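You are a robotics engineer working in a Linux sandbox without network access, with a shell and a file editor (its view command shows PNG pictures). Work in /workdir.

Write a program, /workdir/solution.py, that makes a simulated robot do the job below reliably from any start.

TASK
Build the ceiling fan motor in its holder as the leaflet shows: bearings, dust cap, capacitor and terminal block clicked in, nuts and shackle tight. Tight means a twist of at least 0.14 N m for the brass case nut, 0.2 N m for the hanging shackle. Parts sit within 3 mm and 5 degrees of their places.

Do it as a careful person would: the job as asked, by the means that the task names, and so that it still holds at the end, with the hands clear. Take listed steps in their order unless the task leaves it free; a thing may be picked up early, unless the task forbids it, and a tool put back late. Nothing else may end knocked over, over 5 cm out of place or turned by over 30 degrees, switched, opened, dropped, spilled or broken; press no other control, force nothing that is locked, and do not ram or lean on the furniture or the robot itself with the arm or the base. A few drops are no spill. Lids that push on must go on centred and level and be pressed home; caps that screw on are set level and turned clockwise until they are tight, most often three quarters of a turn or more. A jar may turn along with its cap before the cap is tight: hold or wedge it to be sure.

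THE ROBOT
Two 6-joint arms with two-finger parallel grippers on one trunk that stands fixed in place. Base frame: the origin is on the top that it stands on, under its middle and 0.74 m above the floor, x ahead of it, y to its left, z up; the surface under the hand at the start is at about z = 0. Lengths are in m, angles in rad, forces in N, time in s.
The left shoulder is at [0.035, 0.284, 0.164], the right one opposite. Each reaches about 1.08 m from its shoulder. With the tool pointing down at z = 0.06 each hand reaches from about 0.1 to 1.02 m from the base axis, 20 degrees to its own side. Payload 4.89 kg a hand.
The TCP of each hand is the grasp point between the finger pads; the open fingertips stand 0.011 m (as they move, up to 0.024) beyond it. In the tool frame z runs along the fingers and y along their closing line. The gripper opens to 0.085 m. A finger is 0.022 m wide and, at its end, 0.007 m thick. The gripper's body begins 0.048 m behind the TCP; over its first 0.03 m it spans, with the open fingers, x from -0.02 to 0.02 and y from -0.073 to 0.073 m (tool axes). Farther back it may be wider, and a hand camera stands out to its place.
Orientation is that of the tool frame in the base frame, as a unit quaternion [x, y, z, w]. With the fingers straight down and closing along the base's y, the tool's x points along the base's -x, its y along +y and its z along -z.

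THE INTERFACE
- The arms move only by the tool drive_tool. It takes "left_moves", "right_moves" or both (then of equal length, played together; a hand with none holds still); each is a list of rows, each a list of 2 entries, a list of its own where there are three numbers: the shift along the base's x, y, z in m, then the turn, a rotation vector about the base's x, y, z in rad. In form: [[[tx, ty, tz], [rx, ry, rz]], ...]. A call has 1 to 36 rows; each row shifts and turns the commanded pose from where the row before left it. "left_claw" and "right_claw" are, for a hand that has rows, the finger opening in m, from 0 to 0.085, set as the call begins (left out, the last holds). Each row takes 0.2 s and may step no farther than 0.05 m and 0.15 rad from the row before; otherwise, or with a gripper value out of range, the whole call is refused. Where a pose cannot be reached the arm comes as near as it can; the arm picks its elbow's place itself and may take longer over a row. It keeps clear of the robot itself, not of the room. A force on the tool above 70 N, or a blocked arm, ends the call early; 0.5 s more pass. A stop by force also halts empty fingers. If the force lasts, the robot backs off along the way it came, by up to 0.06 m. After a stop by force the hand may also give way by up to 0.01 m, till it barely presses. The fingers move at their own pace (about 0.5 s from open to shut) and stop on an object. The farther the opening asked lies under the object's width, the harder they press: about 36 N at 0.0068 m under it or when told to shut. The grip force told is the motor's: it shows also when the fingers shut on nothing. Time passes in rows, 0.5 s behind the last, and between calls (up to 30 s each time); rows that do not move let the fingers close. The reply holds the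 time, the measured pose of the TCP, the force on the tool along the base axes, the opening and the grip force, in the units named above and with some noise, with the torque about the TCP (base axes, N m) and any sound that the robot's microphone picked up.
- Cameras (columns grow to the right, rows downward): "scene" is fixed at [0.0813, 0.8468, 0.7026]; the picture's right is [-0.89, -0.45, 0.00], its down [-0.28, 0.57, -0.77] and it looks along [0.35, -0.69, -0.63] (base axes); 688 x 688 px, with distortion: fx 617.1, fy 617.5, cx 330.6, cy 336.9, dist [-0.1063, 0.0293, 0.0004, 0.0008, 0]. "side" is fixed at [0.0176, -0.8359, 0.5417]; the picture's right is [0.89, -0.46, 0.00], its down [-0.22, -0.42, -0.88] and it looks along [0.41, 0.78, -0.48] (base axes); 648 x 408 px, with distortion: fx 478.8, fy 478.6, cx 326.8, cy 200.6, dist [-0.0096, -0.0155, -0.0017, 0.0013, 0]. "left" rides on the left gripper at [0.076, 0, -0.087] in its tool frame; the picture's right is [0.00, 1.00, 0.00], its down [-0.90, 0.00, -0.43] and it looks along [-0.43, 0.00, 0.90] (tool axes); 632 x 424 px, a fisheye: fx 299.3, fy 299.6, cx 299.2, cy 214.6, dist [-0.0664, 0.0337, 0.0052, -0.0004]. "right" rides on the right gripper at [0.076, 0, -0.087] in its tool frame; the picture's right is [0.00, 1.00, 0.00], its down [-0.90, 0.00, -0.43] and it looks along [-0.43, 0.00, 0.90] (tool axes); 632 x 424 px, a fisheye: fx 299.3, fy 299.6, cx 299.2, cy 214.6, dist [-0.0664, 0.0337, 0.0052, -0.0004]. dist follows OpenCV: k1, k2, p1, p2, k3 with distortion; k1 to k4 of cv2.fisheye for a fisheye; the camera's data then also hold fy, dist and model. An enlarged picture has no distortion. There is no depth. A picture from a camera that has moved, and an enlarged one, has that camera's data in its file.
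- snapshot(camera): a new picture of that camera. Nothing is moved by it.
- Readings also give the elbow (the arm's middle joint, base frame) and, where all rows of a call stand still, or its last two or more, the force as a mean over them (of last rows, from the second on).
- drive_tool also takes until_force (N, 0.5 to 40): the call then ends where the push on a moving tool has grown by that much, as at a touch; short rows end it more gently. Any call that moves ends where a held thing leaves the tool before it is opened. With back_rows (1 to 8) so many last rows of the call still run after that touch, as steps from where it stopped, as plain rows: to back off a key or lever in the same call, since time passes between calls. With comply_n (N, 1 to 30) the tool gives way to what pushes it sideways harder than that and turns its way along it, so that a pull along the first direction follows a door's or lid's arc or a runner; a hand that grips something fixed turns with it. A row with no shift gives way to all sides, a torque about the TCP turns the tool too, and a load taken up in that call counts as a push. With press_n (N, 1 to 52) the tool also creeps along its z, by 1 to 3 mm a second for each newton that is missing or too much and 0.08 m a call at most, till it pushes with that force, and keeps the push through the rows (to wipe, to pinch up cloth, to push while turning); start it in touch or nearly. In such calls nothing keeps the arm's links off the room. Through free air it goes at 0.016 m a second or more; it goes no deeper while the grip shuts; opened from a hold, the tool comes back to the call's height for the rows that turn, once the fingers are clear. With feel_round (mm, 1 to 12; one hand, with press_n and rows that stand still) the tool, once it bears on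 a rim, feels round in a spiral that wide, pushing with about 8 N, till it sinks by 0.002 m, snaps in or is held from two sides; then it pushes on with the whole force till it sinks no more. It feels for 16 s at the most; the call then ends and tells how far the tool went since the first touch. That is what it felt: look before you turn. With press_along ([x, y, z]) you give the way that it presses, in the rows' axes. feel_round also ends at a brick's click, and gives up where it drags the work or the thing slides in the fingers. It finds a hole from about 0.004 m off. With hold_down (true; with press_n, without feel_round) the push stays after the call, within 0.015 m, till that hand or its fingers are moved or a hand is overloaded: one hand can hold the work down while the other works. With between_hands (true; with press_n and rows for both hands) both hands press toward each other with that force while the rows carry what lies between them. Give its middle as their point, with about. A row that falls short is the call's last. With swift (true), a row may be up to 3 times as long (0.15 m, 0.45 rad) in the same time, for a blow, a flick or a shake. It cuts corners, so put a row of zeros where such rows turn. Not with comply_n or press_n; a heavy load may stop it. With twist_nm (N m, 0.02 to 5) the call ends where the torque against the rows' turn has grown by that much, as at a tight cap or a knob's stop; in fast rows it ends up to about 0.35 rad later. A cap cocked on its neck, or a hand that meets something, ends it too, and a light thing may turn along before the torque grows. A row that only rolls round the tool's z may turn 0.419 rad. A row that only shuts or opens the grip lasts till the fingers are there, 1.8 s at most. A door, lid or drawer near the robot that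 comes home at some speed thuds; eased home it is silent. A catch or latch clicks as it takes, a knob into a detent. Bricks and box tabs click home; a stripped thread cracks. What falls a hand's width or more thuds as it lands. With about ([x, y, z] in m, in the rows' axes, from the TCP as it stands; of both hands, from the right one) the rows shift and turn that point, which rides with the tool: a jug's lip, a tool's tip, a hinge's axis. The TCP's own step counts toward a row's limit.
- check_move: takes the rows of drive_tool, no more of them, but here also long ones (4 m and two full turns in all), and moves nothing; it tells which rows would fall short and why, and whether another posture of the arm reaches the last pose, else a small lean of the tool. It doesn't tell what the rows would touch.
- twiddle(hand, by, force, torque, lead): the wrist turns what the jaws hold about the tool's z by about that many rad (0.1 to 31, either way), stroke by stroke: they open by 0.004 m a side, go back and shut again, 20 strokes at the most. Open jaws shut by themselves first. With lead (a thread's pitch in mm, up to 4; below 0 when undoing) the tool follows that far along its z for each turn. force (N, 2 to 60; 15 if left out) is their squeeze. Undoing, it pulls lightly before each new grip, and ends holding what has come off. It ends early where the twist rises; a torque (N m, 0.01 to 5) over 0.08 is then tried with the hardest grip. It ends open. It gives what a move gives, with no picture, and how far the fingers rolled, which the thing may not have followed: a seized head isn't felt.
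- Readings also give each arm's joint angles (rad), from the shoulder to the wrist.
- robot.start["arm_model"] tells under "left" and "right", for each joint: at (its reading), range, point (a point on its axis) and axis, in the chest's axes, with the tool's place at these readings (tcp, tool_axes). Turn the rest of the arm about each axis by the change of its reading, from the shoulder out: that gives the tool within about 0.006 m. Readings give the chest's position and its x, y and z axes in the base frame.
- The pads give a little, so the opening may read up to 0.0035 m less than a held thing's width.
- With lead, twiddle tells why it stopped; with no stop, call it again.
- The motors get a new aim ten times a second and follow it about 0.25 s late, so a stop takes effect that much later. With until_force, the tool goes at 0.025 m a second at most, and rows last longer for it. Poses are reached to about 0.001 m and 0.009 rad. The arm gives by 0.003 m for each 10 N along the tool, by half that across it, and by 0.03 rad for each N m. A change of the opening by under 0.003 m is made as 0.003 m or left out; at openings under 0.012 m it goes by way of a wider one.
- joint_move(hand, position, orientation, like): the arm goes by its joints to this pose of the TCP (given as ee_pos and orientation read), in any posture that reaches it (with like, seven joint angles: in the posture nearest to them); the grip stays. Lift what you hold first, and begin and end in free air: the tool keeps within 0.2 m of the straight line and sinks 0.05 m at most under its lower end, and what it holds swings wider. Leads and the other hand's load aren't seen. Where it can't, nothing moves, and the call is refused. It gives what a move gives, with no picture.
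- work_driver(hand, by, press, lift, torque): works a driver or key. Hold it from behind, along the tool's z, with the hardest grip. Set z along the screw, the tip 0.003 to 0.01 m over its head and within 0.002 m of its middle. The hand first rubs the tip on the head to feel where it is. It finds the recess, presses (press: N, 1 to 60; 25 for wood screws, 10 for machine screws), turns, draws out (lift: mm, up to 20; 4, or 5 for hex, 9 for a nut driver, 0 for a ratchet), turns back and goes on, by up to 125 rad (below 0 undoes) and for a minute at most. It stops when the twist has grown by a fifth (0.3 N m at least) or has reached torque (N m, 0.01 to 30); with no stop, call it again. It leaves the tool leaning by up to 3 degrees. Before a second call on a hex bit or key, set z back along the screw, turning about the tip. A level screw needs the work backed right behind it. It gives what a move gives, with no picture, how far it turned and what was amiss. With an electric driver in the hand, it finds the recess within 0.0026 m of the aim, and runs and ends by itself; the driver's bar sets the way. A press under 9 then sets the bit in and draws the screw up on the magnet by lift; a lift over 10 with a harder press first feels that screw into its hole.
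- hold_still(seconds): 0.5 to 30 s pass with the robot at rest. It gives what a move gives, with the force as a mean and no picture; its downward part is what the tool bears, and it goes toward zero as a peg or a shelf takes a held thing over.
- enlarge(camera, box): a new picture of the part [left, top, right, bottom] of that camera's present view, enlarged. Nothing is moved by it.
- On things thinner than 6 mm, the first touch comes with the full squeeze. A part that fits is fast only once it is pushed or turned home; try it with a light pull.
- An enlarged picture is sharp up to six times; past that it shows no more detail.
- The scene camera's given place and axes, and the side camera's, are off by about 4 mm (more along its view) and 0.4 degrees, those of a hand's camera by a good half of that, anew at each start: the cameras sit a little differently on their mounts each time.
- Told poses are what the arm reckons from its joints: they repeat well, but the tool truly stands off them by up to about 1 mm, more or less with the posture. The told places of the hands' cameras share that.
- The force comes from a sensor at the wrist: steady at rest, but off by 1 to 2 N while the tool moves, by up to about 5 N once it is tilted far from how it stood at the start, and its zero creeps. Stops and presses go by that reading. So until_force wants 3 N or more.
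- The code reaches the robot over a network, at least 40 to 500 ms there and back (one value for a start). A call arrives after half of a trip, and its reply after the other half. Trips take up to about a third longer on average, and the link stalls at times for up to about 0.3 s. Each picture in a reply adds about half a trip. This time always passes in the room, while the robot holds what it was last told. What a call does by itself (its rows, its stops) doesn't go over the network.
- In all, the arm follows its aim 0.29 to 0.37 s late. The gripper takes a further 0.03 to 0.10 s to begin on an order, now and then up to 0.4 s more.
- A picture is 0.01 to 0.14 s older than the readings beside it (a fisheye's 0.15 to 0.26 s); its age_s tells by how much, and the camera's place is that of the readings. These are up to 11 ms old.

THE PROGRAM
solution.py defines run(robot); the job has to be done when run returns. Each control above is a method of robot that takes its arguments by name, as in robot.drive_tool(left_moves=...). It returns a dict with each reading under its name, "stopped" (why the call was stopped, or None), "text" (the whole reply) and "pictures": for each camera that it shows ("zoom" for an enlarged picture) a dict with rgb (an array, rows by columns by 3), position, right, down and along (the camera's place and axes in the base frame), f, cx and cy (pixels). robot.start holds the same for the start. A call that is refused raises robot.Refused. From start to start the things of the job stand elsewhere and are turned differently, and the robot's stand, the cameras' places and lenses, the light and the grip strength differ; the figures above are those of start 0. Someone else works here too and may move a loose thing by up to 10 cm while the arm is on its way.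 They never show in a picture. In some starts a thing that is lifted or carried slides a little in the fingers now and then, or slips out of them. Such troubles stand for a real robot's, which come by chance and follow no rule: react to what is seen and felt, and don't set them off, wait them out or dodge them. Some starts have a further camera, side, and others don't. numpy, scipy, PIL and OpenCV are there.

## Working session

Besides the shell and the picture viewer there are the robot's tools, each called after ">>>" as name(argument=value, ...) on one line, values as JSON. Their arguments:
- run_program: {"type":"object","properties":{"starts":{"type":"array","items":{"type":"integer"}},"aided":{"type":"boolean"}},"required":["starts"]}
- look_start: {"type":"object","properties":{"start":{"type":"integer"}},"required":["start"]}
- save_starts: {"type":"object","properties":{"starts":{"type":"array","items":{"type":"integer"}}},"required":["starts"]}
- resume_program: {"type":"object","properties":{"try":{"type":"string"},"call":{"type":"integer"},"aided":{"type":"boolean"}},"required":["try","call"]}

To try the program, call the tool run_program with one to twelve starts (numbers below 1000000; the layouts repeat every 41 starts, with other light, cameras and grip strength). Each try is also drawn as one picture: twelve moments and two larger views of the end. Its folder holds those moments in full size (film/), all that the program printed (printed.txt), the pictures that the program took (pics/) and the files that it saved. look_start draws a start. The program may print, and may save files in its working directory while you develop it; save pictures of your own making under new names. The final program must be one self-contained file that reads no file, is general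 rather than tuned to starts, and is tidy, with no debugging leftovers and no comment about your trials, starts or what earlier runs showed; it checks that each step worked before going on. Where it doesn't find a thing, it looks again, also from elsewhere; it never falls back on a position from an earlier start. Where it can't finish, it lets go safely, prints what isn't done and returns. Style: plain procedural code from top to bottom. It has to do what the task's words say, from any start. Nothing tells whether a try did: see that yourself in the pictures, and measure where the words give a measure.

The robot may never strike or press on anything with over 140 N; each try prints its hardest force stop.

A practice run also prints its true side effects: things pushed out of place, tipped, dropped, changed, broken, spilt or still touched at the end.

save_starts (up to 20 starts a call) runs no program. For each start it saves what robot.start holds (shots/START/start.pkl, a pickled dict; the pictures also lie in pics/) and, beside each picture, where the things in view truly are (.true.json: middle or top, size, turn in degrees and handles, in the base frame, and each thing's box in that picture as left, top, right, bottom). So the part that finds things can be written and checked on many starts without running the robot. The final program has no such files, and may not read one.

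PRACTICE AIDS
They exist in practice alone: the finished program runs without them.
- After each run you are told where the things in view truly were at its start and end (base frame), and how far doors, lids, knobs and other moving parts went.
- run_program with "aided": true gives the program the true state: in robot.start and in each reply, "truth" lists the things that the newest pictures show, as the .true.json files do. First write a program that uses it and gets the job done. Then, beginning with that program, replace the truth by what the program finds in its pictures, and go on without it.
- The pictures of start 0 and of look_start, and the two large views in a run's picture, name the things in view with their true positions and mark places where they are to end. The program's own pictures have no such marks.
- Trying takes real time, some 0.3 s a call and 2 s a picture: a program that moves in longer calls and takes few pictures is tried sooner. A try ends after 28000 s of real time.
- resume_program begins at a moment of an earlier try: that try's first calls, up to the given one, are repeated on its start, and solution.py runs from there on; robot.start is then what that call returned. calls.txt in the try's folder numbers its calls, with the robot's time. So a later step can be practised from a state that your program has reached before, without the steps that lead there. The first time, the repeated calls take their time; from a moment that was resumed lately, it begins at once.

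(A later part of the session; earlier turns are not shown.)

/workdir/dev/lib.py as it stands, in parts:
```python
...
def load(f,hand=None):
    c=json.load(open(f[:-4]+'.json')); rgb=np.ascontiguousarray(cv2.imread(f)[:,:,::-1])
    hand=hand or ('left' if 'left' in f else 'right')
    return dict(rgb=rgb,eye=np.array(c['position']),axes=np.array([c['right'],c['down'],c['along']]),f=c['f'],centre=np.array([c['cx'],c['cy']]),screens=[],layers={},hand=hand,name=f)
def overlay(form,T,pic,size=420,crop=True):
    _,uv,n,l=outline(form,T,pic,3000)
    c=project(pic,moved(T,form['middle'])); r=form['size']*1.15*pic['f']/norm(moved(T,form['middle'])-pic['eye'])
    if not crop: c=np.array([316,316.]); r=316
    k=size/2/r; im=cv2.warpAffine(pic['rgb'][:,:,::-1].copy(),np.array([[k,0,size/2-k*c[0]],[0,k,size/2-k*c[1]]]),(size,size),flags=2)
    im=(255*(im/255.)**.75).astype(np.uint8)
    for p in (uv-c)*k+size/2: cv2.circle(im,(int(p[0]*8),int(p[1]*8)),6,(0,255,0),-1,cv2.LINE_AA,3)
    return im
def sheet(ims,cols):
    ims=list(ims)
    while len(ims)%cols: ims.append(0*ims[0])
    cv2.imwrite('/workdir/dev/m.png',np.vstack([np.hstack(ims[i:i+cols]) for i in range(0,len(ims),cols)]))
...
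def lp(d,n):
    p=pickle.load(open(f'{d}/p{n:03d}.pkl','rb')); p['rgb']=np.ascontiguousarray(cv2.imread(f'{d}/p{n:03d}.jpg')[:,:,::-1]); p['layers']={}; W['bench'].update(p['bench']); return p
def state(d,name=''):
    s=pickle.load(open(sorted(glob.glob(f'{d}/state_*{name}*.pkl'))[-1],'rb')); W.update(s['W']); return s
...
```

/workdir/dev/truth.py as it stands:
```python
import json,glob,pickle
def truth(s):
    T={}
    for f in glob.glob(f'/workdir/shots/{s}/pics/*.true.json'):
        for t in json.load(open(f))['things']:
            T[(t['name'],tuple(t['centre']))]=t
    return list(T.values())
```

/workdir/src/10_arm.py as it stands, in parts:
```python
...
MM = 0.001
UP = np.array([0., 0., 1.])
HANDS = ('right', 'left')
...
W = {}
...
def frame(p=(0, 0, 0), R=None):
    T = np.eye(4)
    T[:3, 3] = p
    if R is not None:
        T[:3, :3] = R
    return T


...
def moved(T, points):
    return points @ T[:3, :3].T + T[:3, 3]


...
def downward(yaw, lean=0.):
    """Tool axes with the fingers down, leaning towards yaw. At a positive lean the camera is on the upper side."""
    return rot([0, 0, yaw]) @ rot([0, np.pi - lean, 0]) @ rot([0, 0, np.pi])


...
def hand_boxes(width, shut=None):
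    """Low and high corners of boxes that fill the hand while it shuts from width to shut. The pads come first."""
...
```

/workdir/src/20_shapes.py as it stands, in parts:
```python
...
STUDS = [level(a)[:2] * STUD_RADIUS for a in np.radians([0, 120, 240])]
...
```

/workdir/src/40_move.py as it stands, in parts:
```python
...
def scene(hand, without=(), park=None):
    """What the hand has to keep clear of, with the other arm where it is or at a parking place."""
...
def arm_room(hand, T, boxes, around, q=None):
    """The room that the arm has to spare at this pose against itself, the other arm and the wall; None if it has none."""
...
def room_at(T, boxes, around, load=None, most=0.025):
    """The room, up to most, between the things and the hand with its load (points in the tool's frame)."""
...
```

```bash
cd /workdir && cat src/80_fit.py dev/common.py dev/e9.py dev/hooks.py dev/last.sh dev/lib.py dev/sub.py
```

```text
# ---------------------------------------------------------------- fitting a part

# Of each part: what it goes onto and, as heights of its foot over that thing's origin in mm, from where it is
# lowered, where it may catch on the way, how low the hand must be able to take it, and where it is home.
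FITS = {'red bearing': ('case', 31, [27], 23.5, 21),
        'rotor ring': ('case', 48, [44, 41], 37.5, 34),
        'stator': ('case', 43, [39, 31], 23, 22),
        'spacer': ('shaft', 181, [177, 94], 60, 59.8),
        'cover': ('case', 181, [62, 51], 44, 44),
        'washer': ('stud', 67, [64], 56, 48.5),
        'nut': ('stud', 67, [64], 52, 50.5),
        'blue bearing': ('shaft', 181, [177, 94, 79], 76, 72),
        'dust cap': ('shaft', 181, [167, 84, 79], 74, 73),
        'carrier plate': ('shaft', 181, [177], 94, 94),
        'terminal block': ('carrier plate', 12, [8], 4, 3),
        'capacitor': ('carrier plate', 14, [10], 4, 3),
        'sleeve': ('shaft', 181, [177], 122, 121.8),
        'canopy': ('shaft', 181, [139, 123, 97], 95, 94.8),
        'shackle': ('shaft', 181, [177], 163, 162.8)}
POCKETS = {'terminal block': (-24, 0), 'capacitor': (25, 0)}


def fitted(kind):
    return [thing for thing in W['things'] if thing['kind'] == kind and not thing.get('loose')]


def target_for(kind):
    """What the next part of this kind goes onto, as it is known so far."""
    name = FITS[kind][0]
    if name == 'stud':
        return dict(kind=name, T=W['case']['T'] @ frame(np.r_[STUDS[len(fitted(kind))], 0] * MM))
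    return dict(kind=name, T=W['case']['T']) if name == 'shaft' else fitted(name)[0]


def seat(kind, target, height, yaw=0.):
    """The part's pose on its target with its foot at this height in mm."""
    return target['T'] @ frame(np.r_[POCKETS.get(kind, (0, 0)), height] * MM, rot(yaw * UP))


def yaws_for(kind):
    return np.radians(np.arange(0, 360, {'cover': 120, 'terminal block': 180}.get(kind, 15)))


def lookouts(hand, T):
    """Two poses side by side, straight above the given one, where the open hand has room."""
    boxes, around = hand_boxes(0.085), scene(hand)
    for height in np.arange(0.02, 0.2, 0.01):
        poses = [shifted(T, height * UP + side * T[:3, 1]) for side in (-0.016, 0, 0.016)]
        if all(room_at(P, boxes, around) > 0.012 for P in poses):
            break
    return poses


def sight(hand, poses, thing, rises):
    """Measures a thing in the holder from these poses of the tool. Tells how well it matches."""
    form, pics = form_of(thing), []
    for T in poses[::2]:
        travel(hand, T, claw=0.085)
        pics.append(screened(photo(hand, middle_of(thing), form['size'] + 0.008), thing))
    T = search(form, [thing['T']], pics, 0.004, 0.4 * MM, np.array(rises) * MM)[0][1]
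    tilt = 0.1 if thing['kind'] in ('case', 'stud') else 1
    T = fit(form, T, pics, (1, 1, 1, tilt, tilt, 2), reaches=(0.8, 0.6, 0.45, 0.35, 0.25, 0.2))
    if thing['kind'] == 'case':
        T = turned_to_marks('studs', T, pics, 8)
    log('sight', thing['kind'], pics[0]['name'], round(match(form, T, pics), 2), mm(moved(T, form['middle']) - middle_of(thing)), deg(rotvec(T[:3, :3] @ thing['T'][:3, :3].T)))
    thing['T'] = T
    return match(form, T, pics)


def foot_height(hand, target):
    return moved(inverse(target['T']), (tool(hand) @ W['held'][hand]['grip'])[:3, 3])[2] / MM


def slide_on(hand, kind, target, yaw, force=5):
    """Lowers the held part on its way home till it meets something, slowly where it may catch. Tells its height."""
    _, _, catches, lowest, home = FITS[kind]
    heights = [foot_height(hand, target)]
    while heights[-1] > home - 2:
        heights.append(heights[-1] - (1 if any(-2 < heights[-1] - z < 6 for z in catches + [lowest, home]) else 3.5))
    if len(heights) > 1:
        drive(hand, [carrying(hand, seat(kind, target, z, yaw)) for z in heights[1:]], until_force=force)
    return foot_height(hand, target)


def insert(hand, kind, target, yaw):
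    """Brings the held part over its target and lowers it as far as it goes easily."""
    _, start, _, lowest, _ = FITS[kind]
    travel(hand, carrying(hand, seat(kind, target, start + 20, yaw)), wait=2)
    look_in_hand(hand)
    above = carrying(hand, seat(kind, target, start, yaw))
    glide(hand, above, 0.004, until_force=6, wait=1)
    settle(hand, above)
    checkpoint(kind.split()[0] + '_above')
    height = slide_on(hand, kind, target, yaw)
    log('slid to', round(height, 1), force_on(hand))
    return height


def widest_window(hand, T, width):
    """The longest clockwise run of poses, 0.08 rad apart, through which the hand can roll round its axis."""
    boxes, around, runs = hand_boxes(width + 2 * FINGER_ROOM, width), scene(hand), [[]]
    for angle in np.arange(0, 4 * np.pi, 0.08):
        P = turned(T, -angle * UP)
        if room_at(P, boxes, around) > 0.004 and arm_room(hand, P, boxes, around) is not None:
            runs[-1].append(P)
        else:
            runs.append([])
    return max(runs, key=len)


def roll(hand, angle, step, claw, sink=0., **options):
    """Sets the fingers, sinks a little and rolls the tool clockwise. Tells how far it has rolled if it was stopped."""
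    T, before = shifted(W['aim'][hand], -sink * UP), joints_of(hand)[5]
    angles = np.linspace(0, angle, int(abs(angle) / step) + 2)
    stopped = drive(hand, [T] * 2 + [turned(T, a * T[:3, 2]) for a in angles], claw, **options)
    return abs(joints_of(hand)[5] - before) if stopped else None
PARTS = ['red bearing', 'rotor ring', 'stator', 'spacer', 'cover'] + ['washer'] * 3 + ['nut'] * 3 + ['blue bearing', 'dust cap', 'carrier plate', 'terminal block', 'capacitor', 'sleeve', 'canopy', 'shackle']
def at(z, xy=(0, 0)): return W['case']['T'] @ frame(np.r_[xy, z] * MM)
def fetch(kind):
    for i in range(6):
      try:
        thing = locate(kind); thing['chosen'] = 2
        log('located', kind, DEV['n'] - 1, round(thing['score'], 2), mm(middle_of(thing)), deg(tilt_of(thing['T'])))
        target = target_for(kind)
        goals = [(0, seat(kind, target, FITS[kind][3], yaw)) for yaw in yaws_for(kind)]
        plan = plan_grip(thing, lambda h, g: goals, True)
        fitting = plan is not None
        plan = plan or plan_move(thing); hand = plan['hand']
        log('plan', fitting, [plan[k] for k in ('hand', 'park', 'lean')], round(plan['cost'], 2), mm(plan['goal'][:3, 3]))
        if fitting:
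            yaw = heading((inverse(target['T']) @ plan['goal'])[:3, 0])
            make_way(hand, plan['park'])
            sight(hand, lookouts(hand, seat(kind, target, FITS[kind][1], yaw) @ plan['G']), target, (-1, 0, 1))
        pick_up(thing, plan)
        if fitting:
            DEV['fit'] = W['fit'] = hand, thing, target, yaw
            return W['fit']
        set_down(plan['hand'], plan['goal'])
      except Missing as e:
        log('MISSING', e); W['last_seen'] = middle_of(thing); forget(thing); W['held'].clear()
def press_top(hand, centre, width, force):
    R = W['aim'][hand][:3, :3]
    tip = np.array([-0.011 * np.sign(R[2, 0]) * (abs(R[2, 0]) > 0.08), 0, finger_reach(width)])
    T = frame(centre - R @ tip, R)
    glide(hand, shifted(T, 0.005 * UP), 0.005)
    set_fingers(hand, width)
    log('press touch', mm(lower(hand, shifted(T, -0.006 * UP), 4, 0.001) - 0.006))
    drive(hand, [], wait=10, press_n=force, press_along=[0, 0, -1]); log('pressed', mm(tool(hand)[:3, 3] - T[:3, 3]))
def done(hand, thing, target, yaw):
    kind = thing['kind']
    thing.update(T=seat(kind, target, FITS[kind][4], yaw), loose=False)
    poses = lookouts(hand, W['aim'][hand])
    glide(hand, poses[1], 0.012)
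    sight(hand, poses, thing, np.arange(-2, 9))
    checkpoint(kind.split()[0])
def run(robot):
    try:
        restore(robot, '/workdir/runs/018_start0/state_0195_cover.pkl'); W['case']['T'][:3, 3] = (0.3662, 0.0302, 0)
        for kind in ['washer', 'washer', 'washer']:
            hand, thing, target, yaw = fetch(kind)
            insert(hand, kind, target, yaw)
            let_go(hand); done(hand, thing, target, yaw)
        hand, thing, target, yaw = fetch('nut')
        insert(hand, 'nut', target, yaw); checkpoint('nut_touch')
        poses = widest_window(hand, W['aim'][hand], 0.02); span = 0.08 * (len(poses) - 1); log('window', span)
        let_go(hand); rise(hand, 0.03); travel(hand, shifted(poses[0], 0.03 * UP), wait=2); photo(hand, middle_of(target), 0.03); glide(hand, poses[0], 0.004, until_force=6)
        total = 0
        for k in range(40):
            got = roll(hand, span, 0.4 if total < 30 else 0.1, 0.016, twist_nm=0.08)
            total += got or span; log('total', round(total, 2))
            if got is not None: break
            roll(hand, -span, 0.4, 0.028, span / 2 / np.pi * 0.8 * MM)
        checkpoint('nut_snug')
        for k in range(14):
            roll(hand, 0.04, 0.1, None if k < 7 else 0, wait=2); log(k, joints_of(hand)[5], W['reading'][hand + '_torque'], force_on(hand), W['reading'][hand + '_grasp_force'])
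            if joints_of(hand)[5] > joints_for(hand, poses[-1])[5] + 0.1: break
        set_fingers(hand, 0.028)
    except Exception:
        log(traceback.format_exc())


# ======== dev hooks
import glob, pickle, time, os, sys, traceback, json
DEV = dict(n=0, calls=0, t0=time.time(), pics=[])
def log(*a):
    with open('log.txt', 'a') as f: print(f"[{DEV['calls']} {W['reading'].get('clock',0):.0f}s]", *a, file=f)
def mm(v): return (np.asarray(v) * 1000).round(1).tolist()
def deg(v): return np.degrees(v).round(1).tolist()
_call, _photo = call, photo
def call(name, **a):
    DEV['calls'] += 1
    r = _call(name, **a)
    DEV['last'] = r
    if r.get('stopped') or name in ('twiddle',) or any(k in a for k in ('press_n', 'twist_nm')) or 'thud' in r['text'] or 'sound' in r['text'] or 'click' in r['text']:
        h = 'left' if 'left_moves' in a or a.get('hand') == 'left' else 'right'
        log('  ', name, {k: v for k, v in a.items() if 'moves' not in k}, '->', [l[:170] for l in r['text'].split('\n') if not l.startswith(('left_', 'right_', 'chest', 'clock', 'left joints', 'right joints'))],
            mm(r[h + '_ee_pos']), 'F', r[h + '_ft_force'], 'M', r[h + '_torque'], 'w', r[h + '_width'])
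    if 'truth' in r:
        for t in r['truth']: DEV.setdefault('truth', {})[t['name']] = t
    return r
def photo(hand, point, size):
    aim = W['aim'][hand]; pic = _photo(hand, point, size); open('track.txt', 'a').write(f"{DEV['n'] + 1} {hand} {mm(tool(hand)[:3, 3] - aim[:3, 3])} {mm(rotvec(tool(hand)[:3, :3] @ aim[:3, :3].T))}\n"); DEV['n'] += 1; pic['name'] = n = f"p{DEV['n']:03d}"
    cv2.imwrite(n + '.jpg', pic['rgb'][:, :, ::-1], [cv2.IMWRITE_JPEG_QUALITY, 97])
    pickle.dump(dict({k: v for k, v in pic.items() if k not in ('rgb', 'layers')}, tool=tool(hand), width=opening(hand), bench=dict(W['bench']), call=DEV['calls']), open(n + '.pkl', 'wb'))
    return pic
def checkpoint(name):
    if DEV.get('nocheck'): return
    pickle.dump(dict(W={k: v for k, v in W.items() if k not in ('robot', 'shapes', 'reading')}, calls=DEV['calls'], n=DEV['n']), open(f"state_{DEV['calls']:04d}_{name}.pkl", 'wb'))
    log('== checkpoint', name, f"real {time.time()-DEV['t0']:.0f}s cpu {time.process_time():.0f}s")
def restore(robot, f):
    s = pickle.load(open(f, 'rb')); W.clear(); W.update(s['W'], robot=robot, reading=robot.start, shapes=build_shapes()); DEV.update(calls=s['calls'], n=s['n'])
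    W['pictured'] = {}; W.setdefault('misread', {'right': [np.array([-.0008, .0006, -.0002])], 'left': [np.array([.0007, .0001, .0002])]})
#!/bin/bash
# last.sh START [skip lines]
d=$(ls -d /workdir/runs/*_start$1 | tail -1); echo $d; tail -n +${2:-1} $d/log.txt | sed 's/drive_tool //; s/the force on the tool changed by as much as was asked[^]]*/force/; s/np.float[0-9]*//g' | cut -c1-${W:-330}
import os; os.environ["OPENBLAS_NUM_THREADS"]="1"; import cv2; cv2.setNumThreads(1)
import glob, json, time, os, sys, pickle
for f in sorted(glob.glob('/workdir/src/*.py')): exec(compile(open(f).read(), f, 'exec'))
W['shapes']=SH=build_shapes(); W['bench']={}
def load(f,hand=None):
    c=json.load(open(f[:-4]+'.json')); rgb=np.ascontiguousarray(cv2.imread(f)[:,:,::-1])
    hand=hand or ('left' if 'left' in f else 'right')
    return dict(rgb=rgb,eye=np.array(c['position']),axes=np.array([c['right'],c['down'],c['along']]),f=c['f'],centre=np.array([c['cx'],c['cy']]),screens=[],layers={},hand=hand,name=f)
def overlay(form,T,pic,size=420,crop=True):
    _,uv,n,l=outline(form,T,pic,3000)
    c=project(pic,moved(T,form['middle'])); r=form['size']*1.15*pic['f']/norm(moved(T,form['middle'])-pic['eye'])
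    if not crop: c=np.array([316,316.]); r=316
    k=size/2/r; im=cv2.warpAffine(pic['rgb'][:,:,::-1].copy(),np.array([[k,0,size/2-k*c[0]],[0,k,size/2-k*c[1]]]),(size,size),flags=2)
    im=(255*(im/255.)**.75).astype(np.uint8)
    for p in (uv-c)*k+size/2: cv2.circle(im,(int(p[0]*8),int(p[1]*8)),6,(0,255,0),-1,cv2.LINE_AA,3)
    return im
def sheet(ims,cols):
    ims=list(ims)
    while len(ims)%cols: ims.append(0*ims[0])
    cv2.imwrite('/workdir/dev/m.png',np.vstack([np.hstack(ims[i:i+cols]) for i in range(0,len(ims),cols)]))
def label(im,t): cv2.putText(im,t,(2,12),0,.42,(0,255,255),1); return im
sys.path.insert(0,'/workdir/dev')
from truth import truth
NAMES={'bright rotor ring':'rotor ring','rewound stator':'stator','brass spacer':'spacer','small copper-brown cover':'cover','case washer':'washer','blue carrier plate':'carrier plate','black rubber sleeve':'sleeve','copper-brown canopy':'canopy','red-sealed bearing':'red bearing','brass case nut':'nut','blue-sealed bearing':'blue bearing','steel dust cap':'dust cap'}
def survey_dir(s): return '/workdir/runs/007_start0' if s==0 else f'/workdir/runs/008_start{s}'
def lp(d,n):
    p=pickle.load(open(f'{d}/p{n:03d}.pkl','rb')); p['rgb']=np.ascontiguousarray(cv2.imread(f'{d}/p{n:03d}.jpg')[:,:,::-1]); p['layers']={}; W['bench'].update(p['bench']); return p
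def state(d,name=''):
    s=pickle.load(open(sorted(glob.glob(f'{d}/state_*{name}*.pkl'))[-1],'rb')); W.update(s['W']); return s
def mm(v): return (np.asarray(v)*1000).round(1).tolist()
def deg(v): return np.degrees(v).round(1).tolist()
def sub(f,a,b,n=1):
    f='/workdir/src/'+f if '/' not in f else f
    s=open(f).read(); assert s.count(a)==n,(f,a,s.count(a)); open(f,'w').write(s.replace(a,b))
def between(f,a,b,new):
    f='/workdir/src/'+f if '/' not in f else f
    s=open(f).read(); i=s.index(a); j=s.index(b,i) if b else len(s); open(f,'w').write(s[:i]+new+s[j:])
```

View /workdir/dev/leaflet.png

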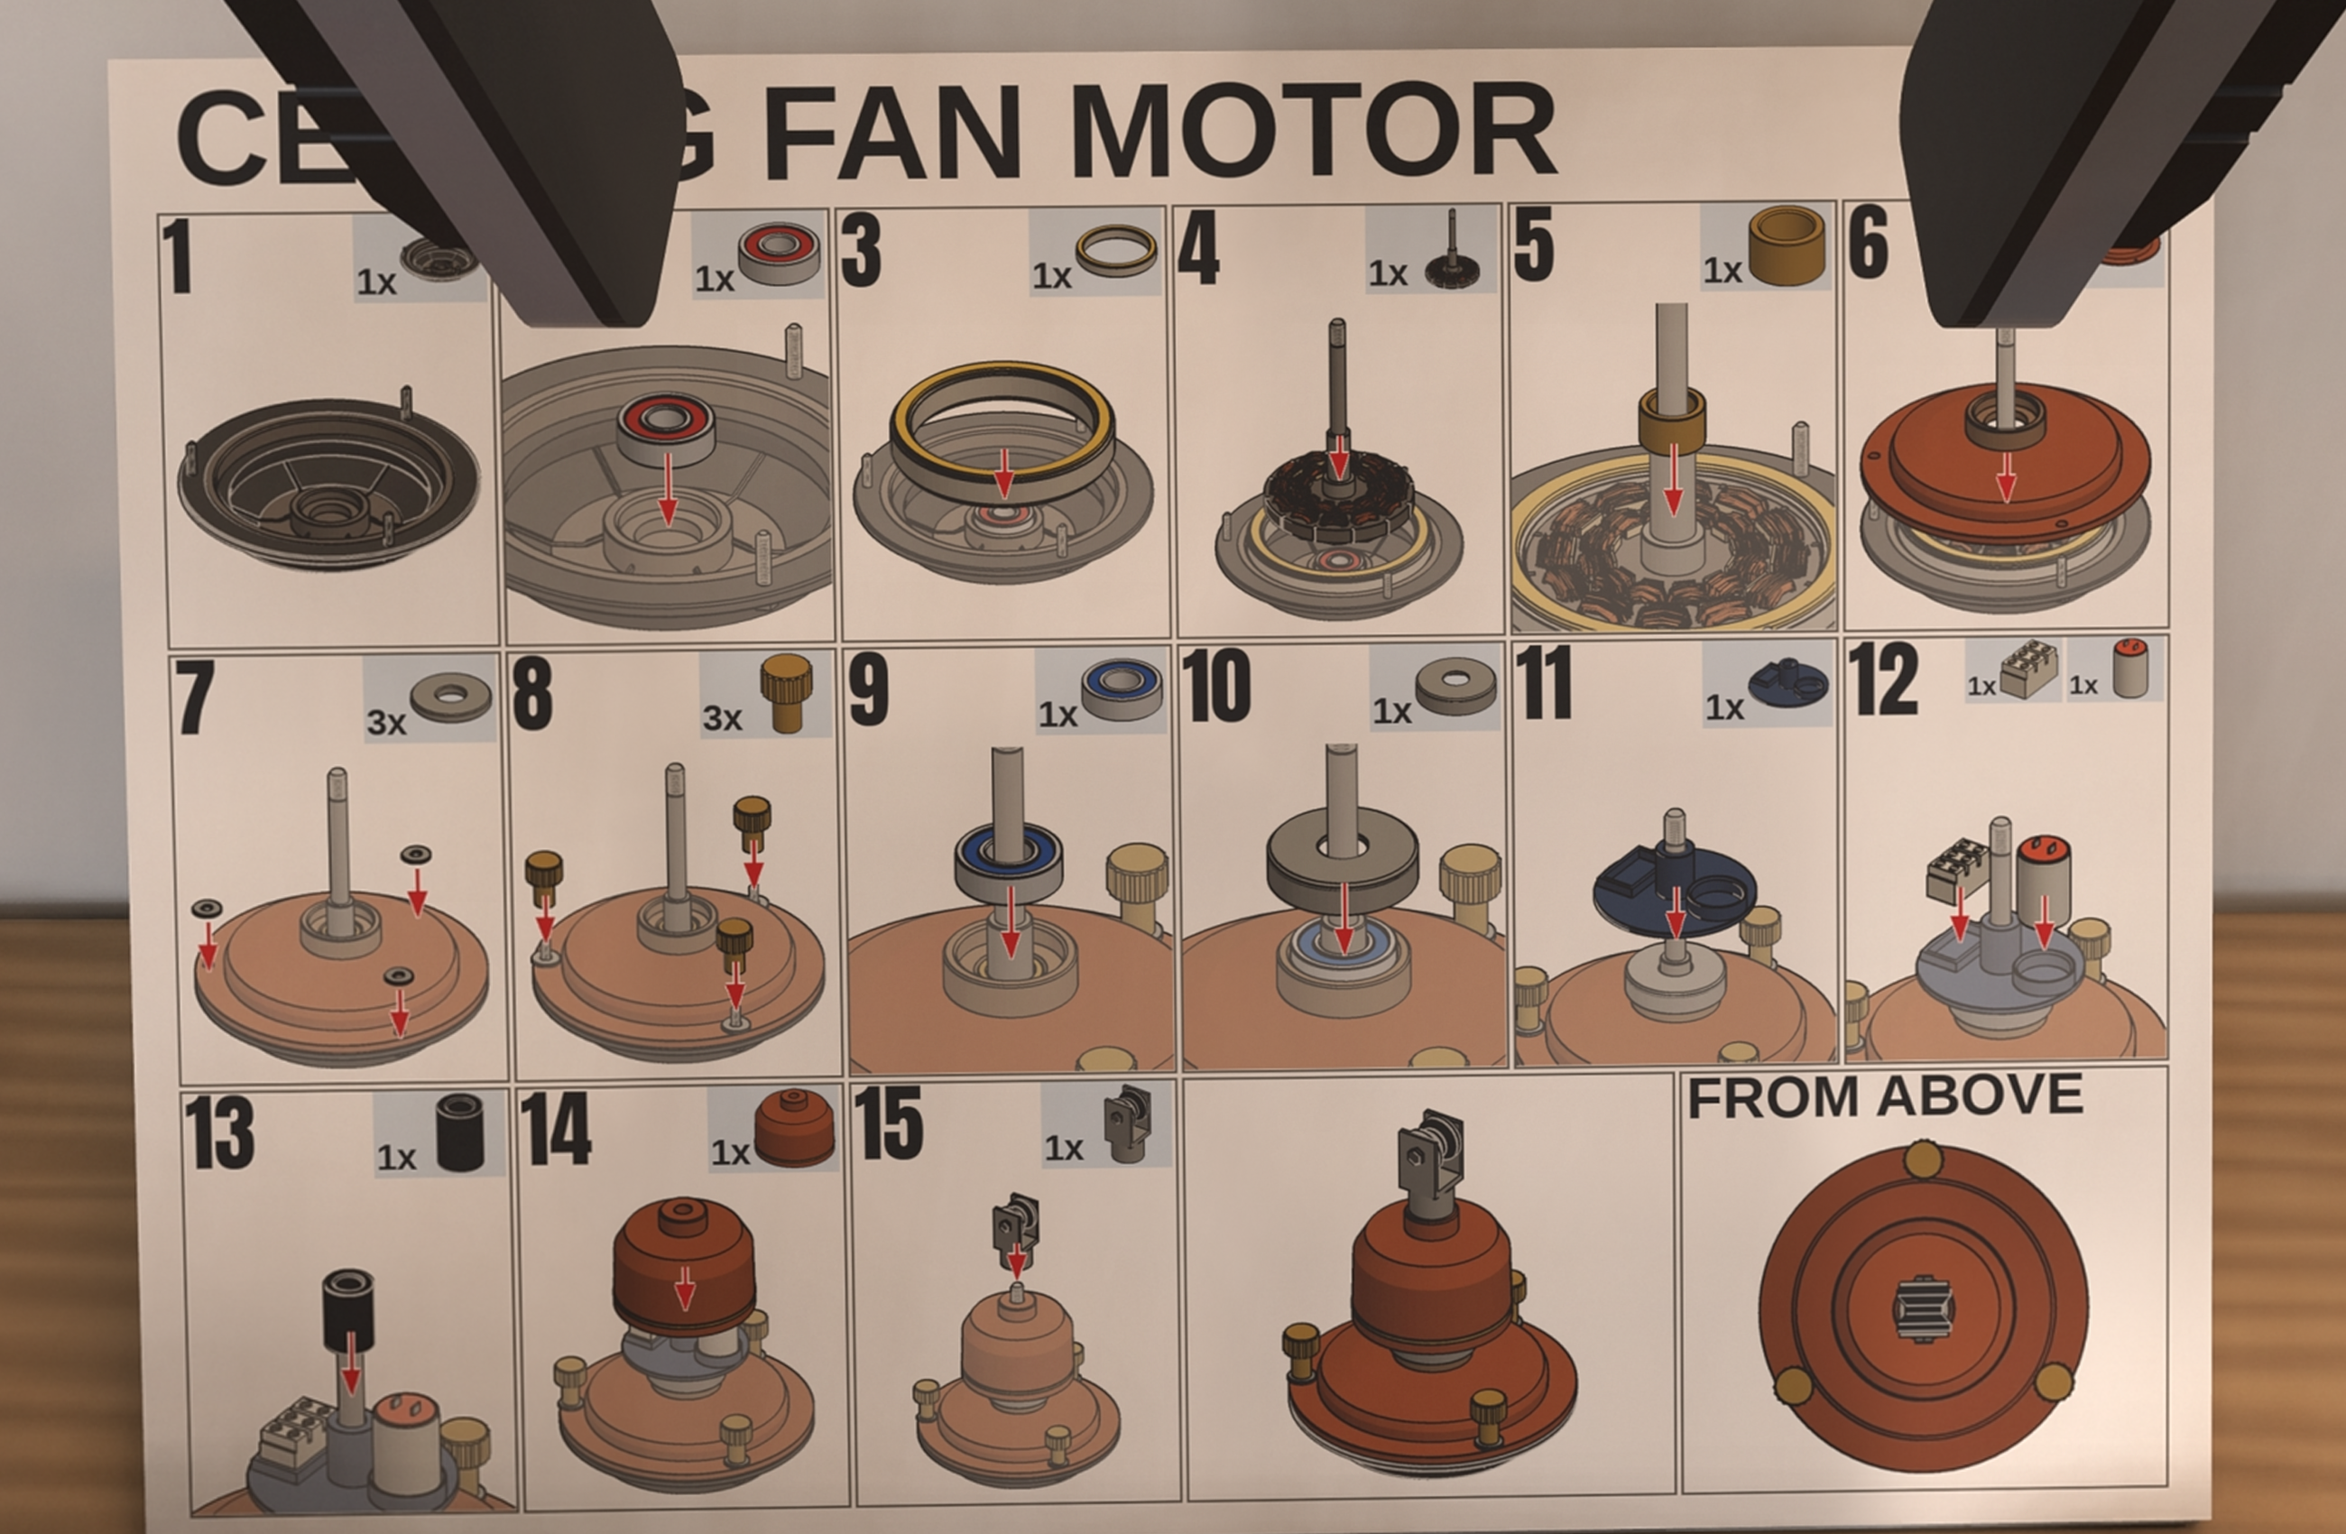

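```bash
cd /workdir && W=230 dev/last.sh 0 | sed -n 1,70p
```

```text
/workdir/runs/025_start0
[200 517s] located washer 49 0.89 [438.2, -258.6, 21.0] 0.0
[200 517s] plan True ['right', 0, 0] 2.33 [439.2, 30.1, 56.0]
[204 528s] sight stud p051 0.7 [0.2, -0.6, -0.9] [0.0, 0.0, 0.0]
[207 540s] hover washer p053 0.81 0.79 search [-0.5, 0.0, 0.0] fit [-0.3, -0.2, -0.0] [0.0, 0.0, 0.0]
[210 548s] gripped [0.1, 0.0, 0.0] width 16.0 16.0 17.1 [-0.2  0.7  0.9]
[214 560s] in hand p054 0.84 0.86 [0.1, 0.2, 0.1] [-0.0, -0.0, 0.0]
[214 560s]   slid p054 0.84 0.88 [-6.4, 0.1, 8.9] [-0.0, -8.9, 0.0]
[216 565s] == checkpoint washer_above real 42s cpu 2s
[217 570s]    {'until_force': 5} -> ["stopped in row 21 (right hand): force] [443.1, 29.6, 72.8] F [-0.3, 0.5, 1.1] M [-0.06, -0.06, 0.0] w 0.016
[217 570s] slid to 51.1 [-0.3  0.5  1.1]
[223 577s] sight washer p055 0.71 [0.7, 0.1, 2.4] [0.3, 0.2, -0.0]
[223 577s] == checkpoint washer real 57s cpu 2s
[228 593s] located washer 57 0.88 [438.1, -304.4, 21.0] 0.0
[228 593s] plan True ['right', 0, 0] 2.49 [329.7, 93.4, 56.0]
[232 602s] sight stud p059 0.64 [0.6, -0.2, -0.0] [0.0, 0.0, 0.2]
[234 608s] hover washer p061 0.76 0.75 search [0.0, -0.5, 0.0] fit [0.0, -0.4, 0.0] [0.0, -0.0, -0.0]
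[237 616s] gripped [0.1, -0.3, -0.1] width 16.0 16.0 17.4 [-0.2  0.5  0.5]
[240 624s] in hand p062 0.76 0.82 [-0.4, 0.1, -0.3] [0.0, -0.0, 0.0]
[240 624s]   slid p062 0.76 0.83 [-7.2, 0.2, 8.8] [0.0, -9.0, -0.0]
[241 627s] == checkpoint washer_above real 98s cpu 4s
[242 632s]    {'until_force': 5} -> ["stopped in row 20 (right hand): force] [328.2, 96.2, 72.9] F [-0.5, 0.3, 0.7] M [-0.03, -0.08, 0.01] w 0.016
[242 632s] slid to 50.5 [-0.5  0.3  0.7]
[248 639s] sight washer p063 0.69 [0.0, 0.3, 0.9] [0.1, -0.1, 0.0]
[248 639s] == checkpoint washer real 118s cpu 4s
[252 649s] located washer 65 0.76 [438.2, -350.3, 21.0] 0.0
[252 649s] plan True ['right', 0, 0] 2.02 [329.6, -33.0, 56.0]
[256 658s] sight stud p067 0.65 [0.4, -0.6, 0.4] [-0.0, -0.0, -0.1]
[258 663s] hover washer p069 0.58 0.55 search [-0.5, 0.0, 0.0] fit [-0.5, 0.2, 0.1] [0.1, 0.0, 0.1]
[261 671s] gripped [0.2, -0.0, 0.2] width 16.0 16.0 20.1 [-0.3  0.4  0.3]
[264 677s] in hand p070 0.69 0.69 [-0.0, 0.1, -0.0] [0.0, -0.0, 0.0]
[264 677s]   slid p070 0.69 0.73 [-6.5, 0.1, 8.8] [-0.0, -8.5, -0.0]
[265 680s] == checkpoint washer_above real 156s cpu 5s
[266 686s]    {'until_force': 5} -> ["stopped in row 21 (right hand): force] [328.3, -37.7, 73.0] F [-0.6, 0.1, 1.2] M [-0.01, -0.11, 0.01] w 0.016
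[266 686s] slid to 50.2 [-0.6  0.1  1.2]
[272 693s] sight washer p071 0.68 [-0.2, -0.1, 0.7] [0.1, 0.0, 0.0]
[272 693s] == checkpoint washer real 176s cpu 5s
[276 699s] located nut 73 0.74 [230.0, -380.6, 9.8] 90.0
[276 699s] plan False ['right', 0, -30] 1.37 [365.0, -140.0, 0.0]
[279 711s] hover nut p075 0.68 0.7 search [0.5, -1.5, 0.0] fit [0.9, -1.3, -0.0] [0.2, 0.1, -0.2]
[281 717s] gripped [-0.2, 0.6, 0.3] width 19.9 19.8 36.1 [-0.5 -1.2  2.9]
[285 728s] in hand p076 0.47 0.55 [-0.3, 0.2, -0.2] [0.0, -0.0, -0.0]
[285 728s]   slid p076 0.47 0.56 [-0.3, 0.2, -0.7] [0.0, -1.3, -0.0]
[287 734s]    {'until_force': 3.5} -> ["stopped in row 8 (right hand): force] [352.5, -147.3, 34.8] F [0.2, 0.8, 1.6] M [-0.08, 0.06, -0.04] w 0.0199
[287 734s] set down 0.6
[293 744s] located nut 77 0.72 [365.9, -138.9, 14.0] 0.0
[293 744s] plan True ['right', 0, 0] 0.83 [439.2, 30.1, 52.0]
[297 752s] sight stud p079 0.31 [-0.3, -1.1, 2.3] [-0.0, -0.0, -0.2]
[299 757s] hover nut p081 0.78 0.77 search [0.0, 0.0, 0.0] fit [0.0, -0.0, -0.1] [-0.1, -0.2, -0.0]
[302 764s] gripped [-0.3, -0.5, -0.7] width 19.5 19.8 35.8 [-0.1 -0.1  0.4]
[305 770s] in hand p082 0.5 0.63 [-0.7, 0.2, -0.5] [0.1, 0.0, -0.0]
[305 770s]   slid p082 0.5 0.72 [-13.5, 0.2, 2.8] [-0.1, -32.9, 0.0]
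[306 775s] == checkpoint nut_above real 254s cpu 8s
[307 779s] slid to 48.0 [-1.8 -0.5  1.8]
[307 779s] == checkpoint nut_touch real 259s cpu 8s
[307 779s] window 3.04
[313 793s]    {'twist_nm': 0.08, 'right_claw': 0.016} -> [] [441.9, 29.7, 94.6] F [-0.9, 0.3, 0.7] M [0.02, -0.09, 0.08] w 0.016
[313 793s] total 3.04
[315 800s]    {'twist_nm': 0.08, 'right_claw': 0.016} -> [] [441.5, 30.1, 93.9] F [-0.7, 1.0, 0.4] M [-0.09, -0.05, 0.07] w 0.016
[315 800s] total 6.08
[317 807s]    {'twist_nm': 0.08, 'right_claw': 0.016} -> [] [441.6, 30.2, 93.8] F [-1.0, 0.9, 0.5] M [-0.06, -0.1, 0.07] w 0.016
[317 807s] total 9.12
[319 814s]    {'twist_nm': 0.08, 'right_claw': 0.016} -> [] [441.7, 30.0, 93.4] F [-1.0, 1.0, 0.4] M [-0.08, -0.08, 0.08] w 0.016
[319 814s] total 12.16
[321 821s]    {'twist_nm': 0.08, 'right_claw': 0.016} -> [] [441.3, 29.6, 93.1] F [-0.8, 0.8, 0.2] M [-0.05, -0.07, 0.07] w 0.016
[321 821s] total 15.2
[323 827s]    {'twist_nm': 0.08, 'right_claw': 0.016} -> [] [441.3, 30.2, 92.9] F [-1.1, 0.8, 0.7] M [-0.03, -0.1, 0.09] w 0.0164
[323 827s] total 18.24
[325 834s]    {'twist_nm': 0.08, 'right_claw': 0.016} -> [] [441.6, 30.0, 92.3] F [-0.8, 0.8, 0.5] M [-0.05, -0.06, 0.1] w 0.0164
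[325 834s] total 21.28
```

```bash
cd /workdir && cat > dev/t16.py <<'EOF'
exec(open('/workdir/dev/lib.py').read())
d='/workdir/runs/025_start0'
s=state(d,'nut_above')
pic=lp(d,82); 
nut=W['held']['right']; form=SH['nut']
print(nut['grip'].round(4))
Tb=pic['tool']@nut['grip']
ims=[overlay(form,Tb,pic,500)]
raw=cv2.resize(pic['rgb'][:,:,::-1],(500,500)); ims.append(raw)
ims.append(cv2.resize(lp(d,76)['rgb'][:,:,::-1],(500,500)))
ims.append(cv2.resize(lp(d,79)['rgb'][:,:,::-1],(500,500)))
ims.append(cv2.resize(lp(d,81)['rgb'][:,:,::-1],(500,500)))
ims.append(cv2.resize(lp(d,77)['rgb'][:,:,::-1],(500,500)))
sheet(ims,3)
EOF
python3 dev/t16.py
```

```text
[[-4.191e-01  7.289e-01  5.414e-01 -2.130e-02]
 [ 8.662e-01  4.997e-01 -2.200e-03  4.000e-04]
 [-2.722e-01  4.680e-01 -8.408e-01  3.880e-02]
 [ 0.000e+00  0.000e+00  0.000e+00  1.000e+00]]
```

View /workdir/dev/m.png

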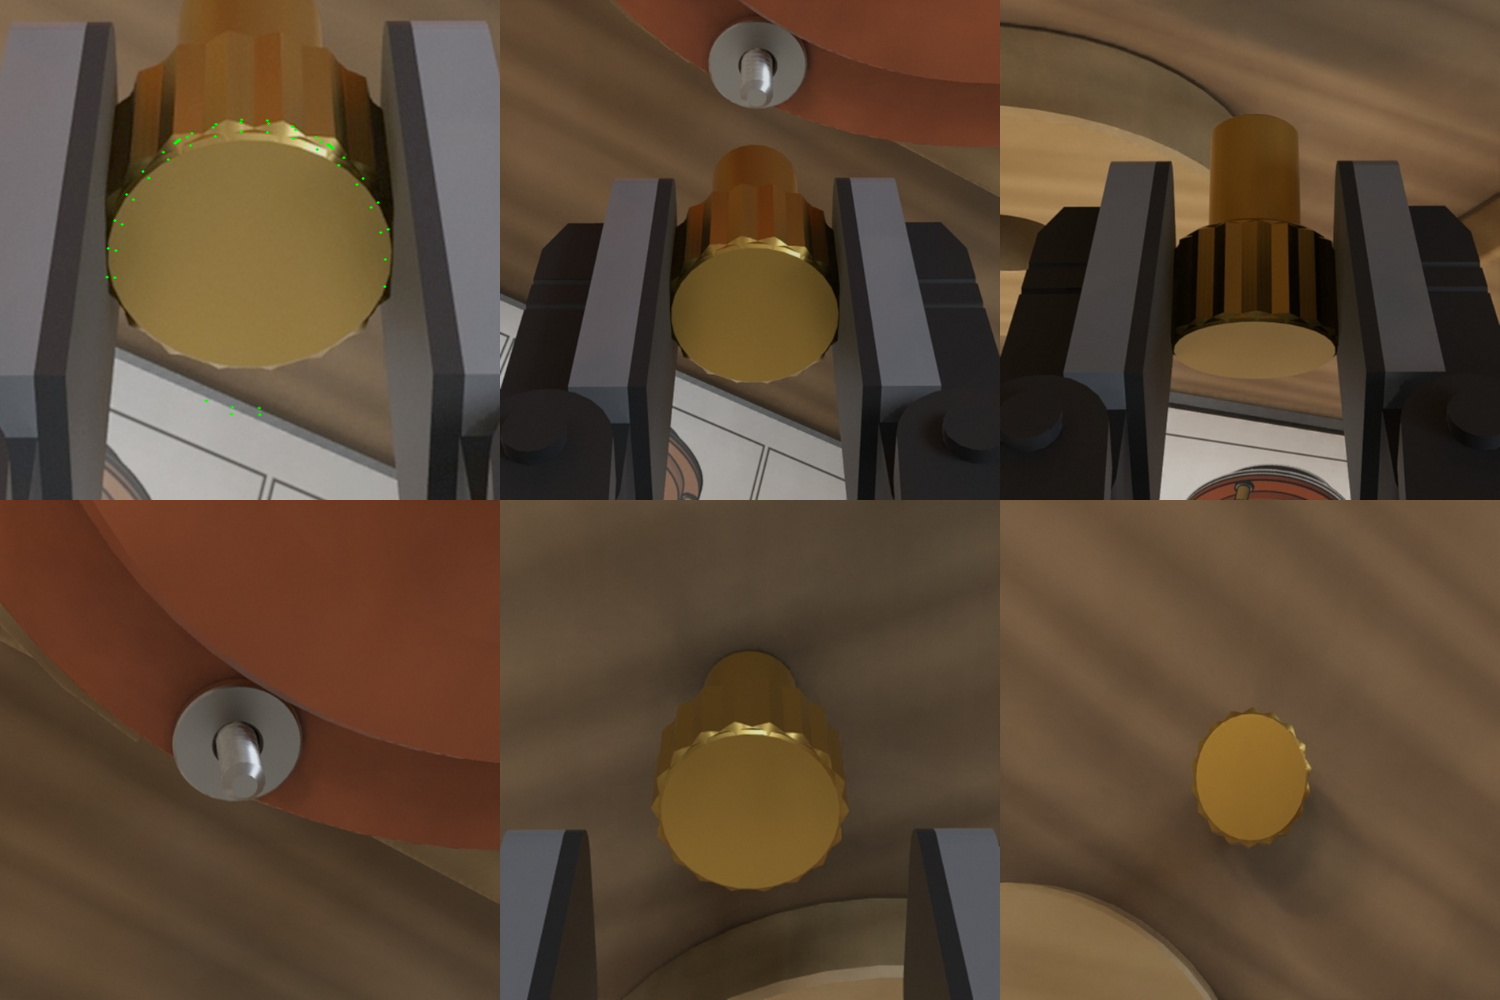

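```bash
cd /workdir && cat > dev/t17.py <<'EOF'
exec(open('/workdir/dev/lib.py').read())
d='/workdir/runs/025_start0'
s=state(d,'0272_washer')
W['held']={}
for k in range(3):
  for hand in HANDS:
    around=scene(hand,park=0); boxes=hand_boxes(0.028,0.02)
    p=moved(W['case']['T'],np.r_[STUDS[k],0]*MM)
    for z in (0.089,0.094):
        line=''
        for a in range(0,360,6):
            P=frame(p+z*UP,downward(np.radians(a)))
            r=room_at(P,boxes,around); ar=arm_room(hand,P,boxes,around)
            line+=('J' if ar is None else str(min(9,int(max(r,0)*1000))) )
        print(k,hand[0],z,line)
EOF
python3 dev/t17.py; python3 - <<'EOF'
import pickle
s=pickle.load(open('/workdir/shots/0/start.pkl','rb'))
print([ (j['range']) for j in s['arm_model']['right']['joints']] if 'joints' in s['arm_model']['right'] else s['arm_model']['right'])
EOF
```

```text
0 r 0.089 54433JJJ1211000000011112233000000032221211000000011112233445
0 r 0.094 88645JJJ6661000000026666785000000067766661000000026666785578
0 l 0.089 54433222121100000001111223300000003222121100000001111JJJJ445
0 l 0.094 88645776666100000002666678500000006776666100000002666JJJJ578
1 r 0.089 2100000JJJ11112233444443322122210000000211112230000000322122
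1 r 0.094 6100000JJJ56666744677754477665610000000256666750000000677665
1 l 0.089 21000000021111223344444332212221000000021111223000000JJJJ122
1 l 0.094 61000000025666674467775447766561000000025666675000000JJJJ665
2 r 0.089 22233JJJJ000004333222200000001222334445666544333222200000001
2 r 0.094 77778JJJJ000005887777200000001777788446777644887777200000001
2 l 0.089 222334400000004333222200000001222334445666544333222JJJJ00001
2 l 0.094 777788600000005887777200000001777788446777644887777JJJJ00001
{'at': [0.19775, 0.03944, 0.0, 1.67953, 1.71793, 1.57045, 0.19844], 'range': [[-2.96706, 2.96706], [-1.65806, 1.95477], [0.0, 0.0], [0.03491, 2.86234], [-1.15192, 4.76475], [-2.96706, 2.96706], [-3.05433, 3.05433]], 'point': [[0.06, -0.42, 0.0], [0.0329, -0.2847, 0.0], [0.0329, -0.2847, 0.0], [0.0751, -0.4098, 0.4247], [0.4552, -0.3337, 0.3668], [0.4303, -0.2092, 0.3668], [0.5282, -0.1895, 0.2667]], 'axis': [[0.0, 0.0, 1.0], [-0.1964, 0.9805, 0.0], [0.0, 0.0, 0.0], [-0.1964, 0.9805, 0.0], [0.1964, -0.9805, 0.0], [-0.9805, -0.1964, 0.001], [-0.0011, 0.0001, -1.0]], 'slides': [False, False, False, False, False, False, False], 'tcp': [0.5281, -0.1895, 0.1247], 'tool_axes': [[-1.0, 0.0008, 0.0011], [0.0008, 1.0, 0.0001], [-0.0011, 0.0001, -1.0]]}
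```

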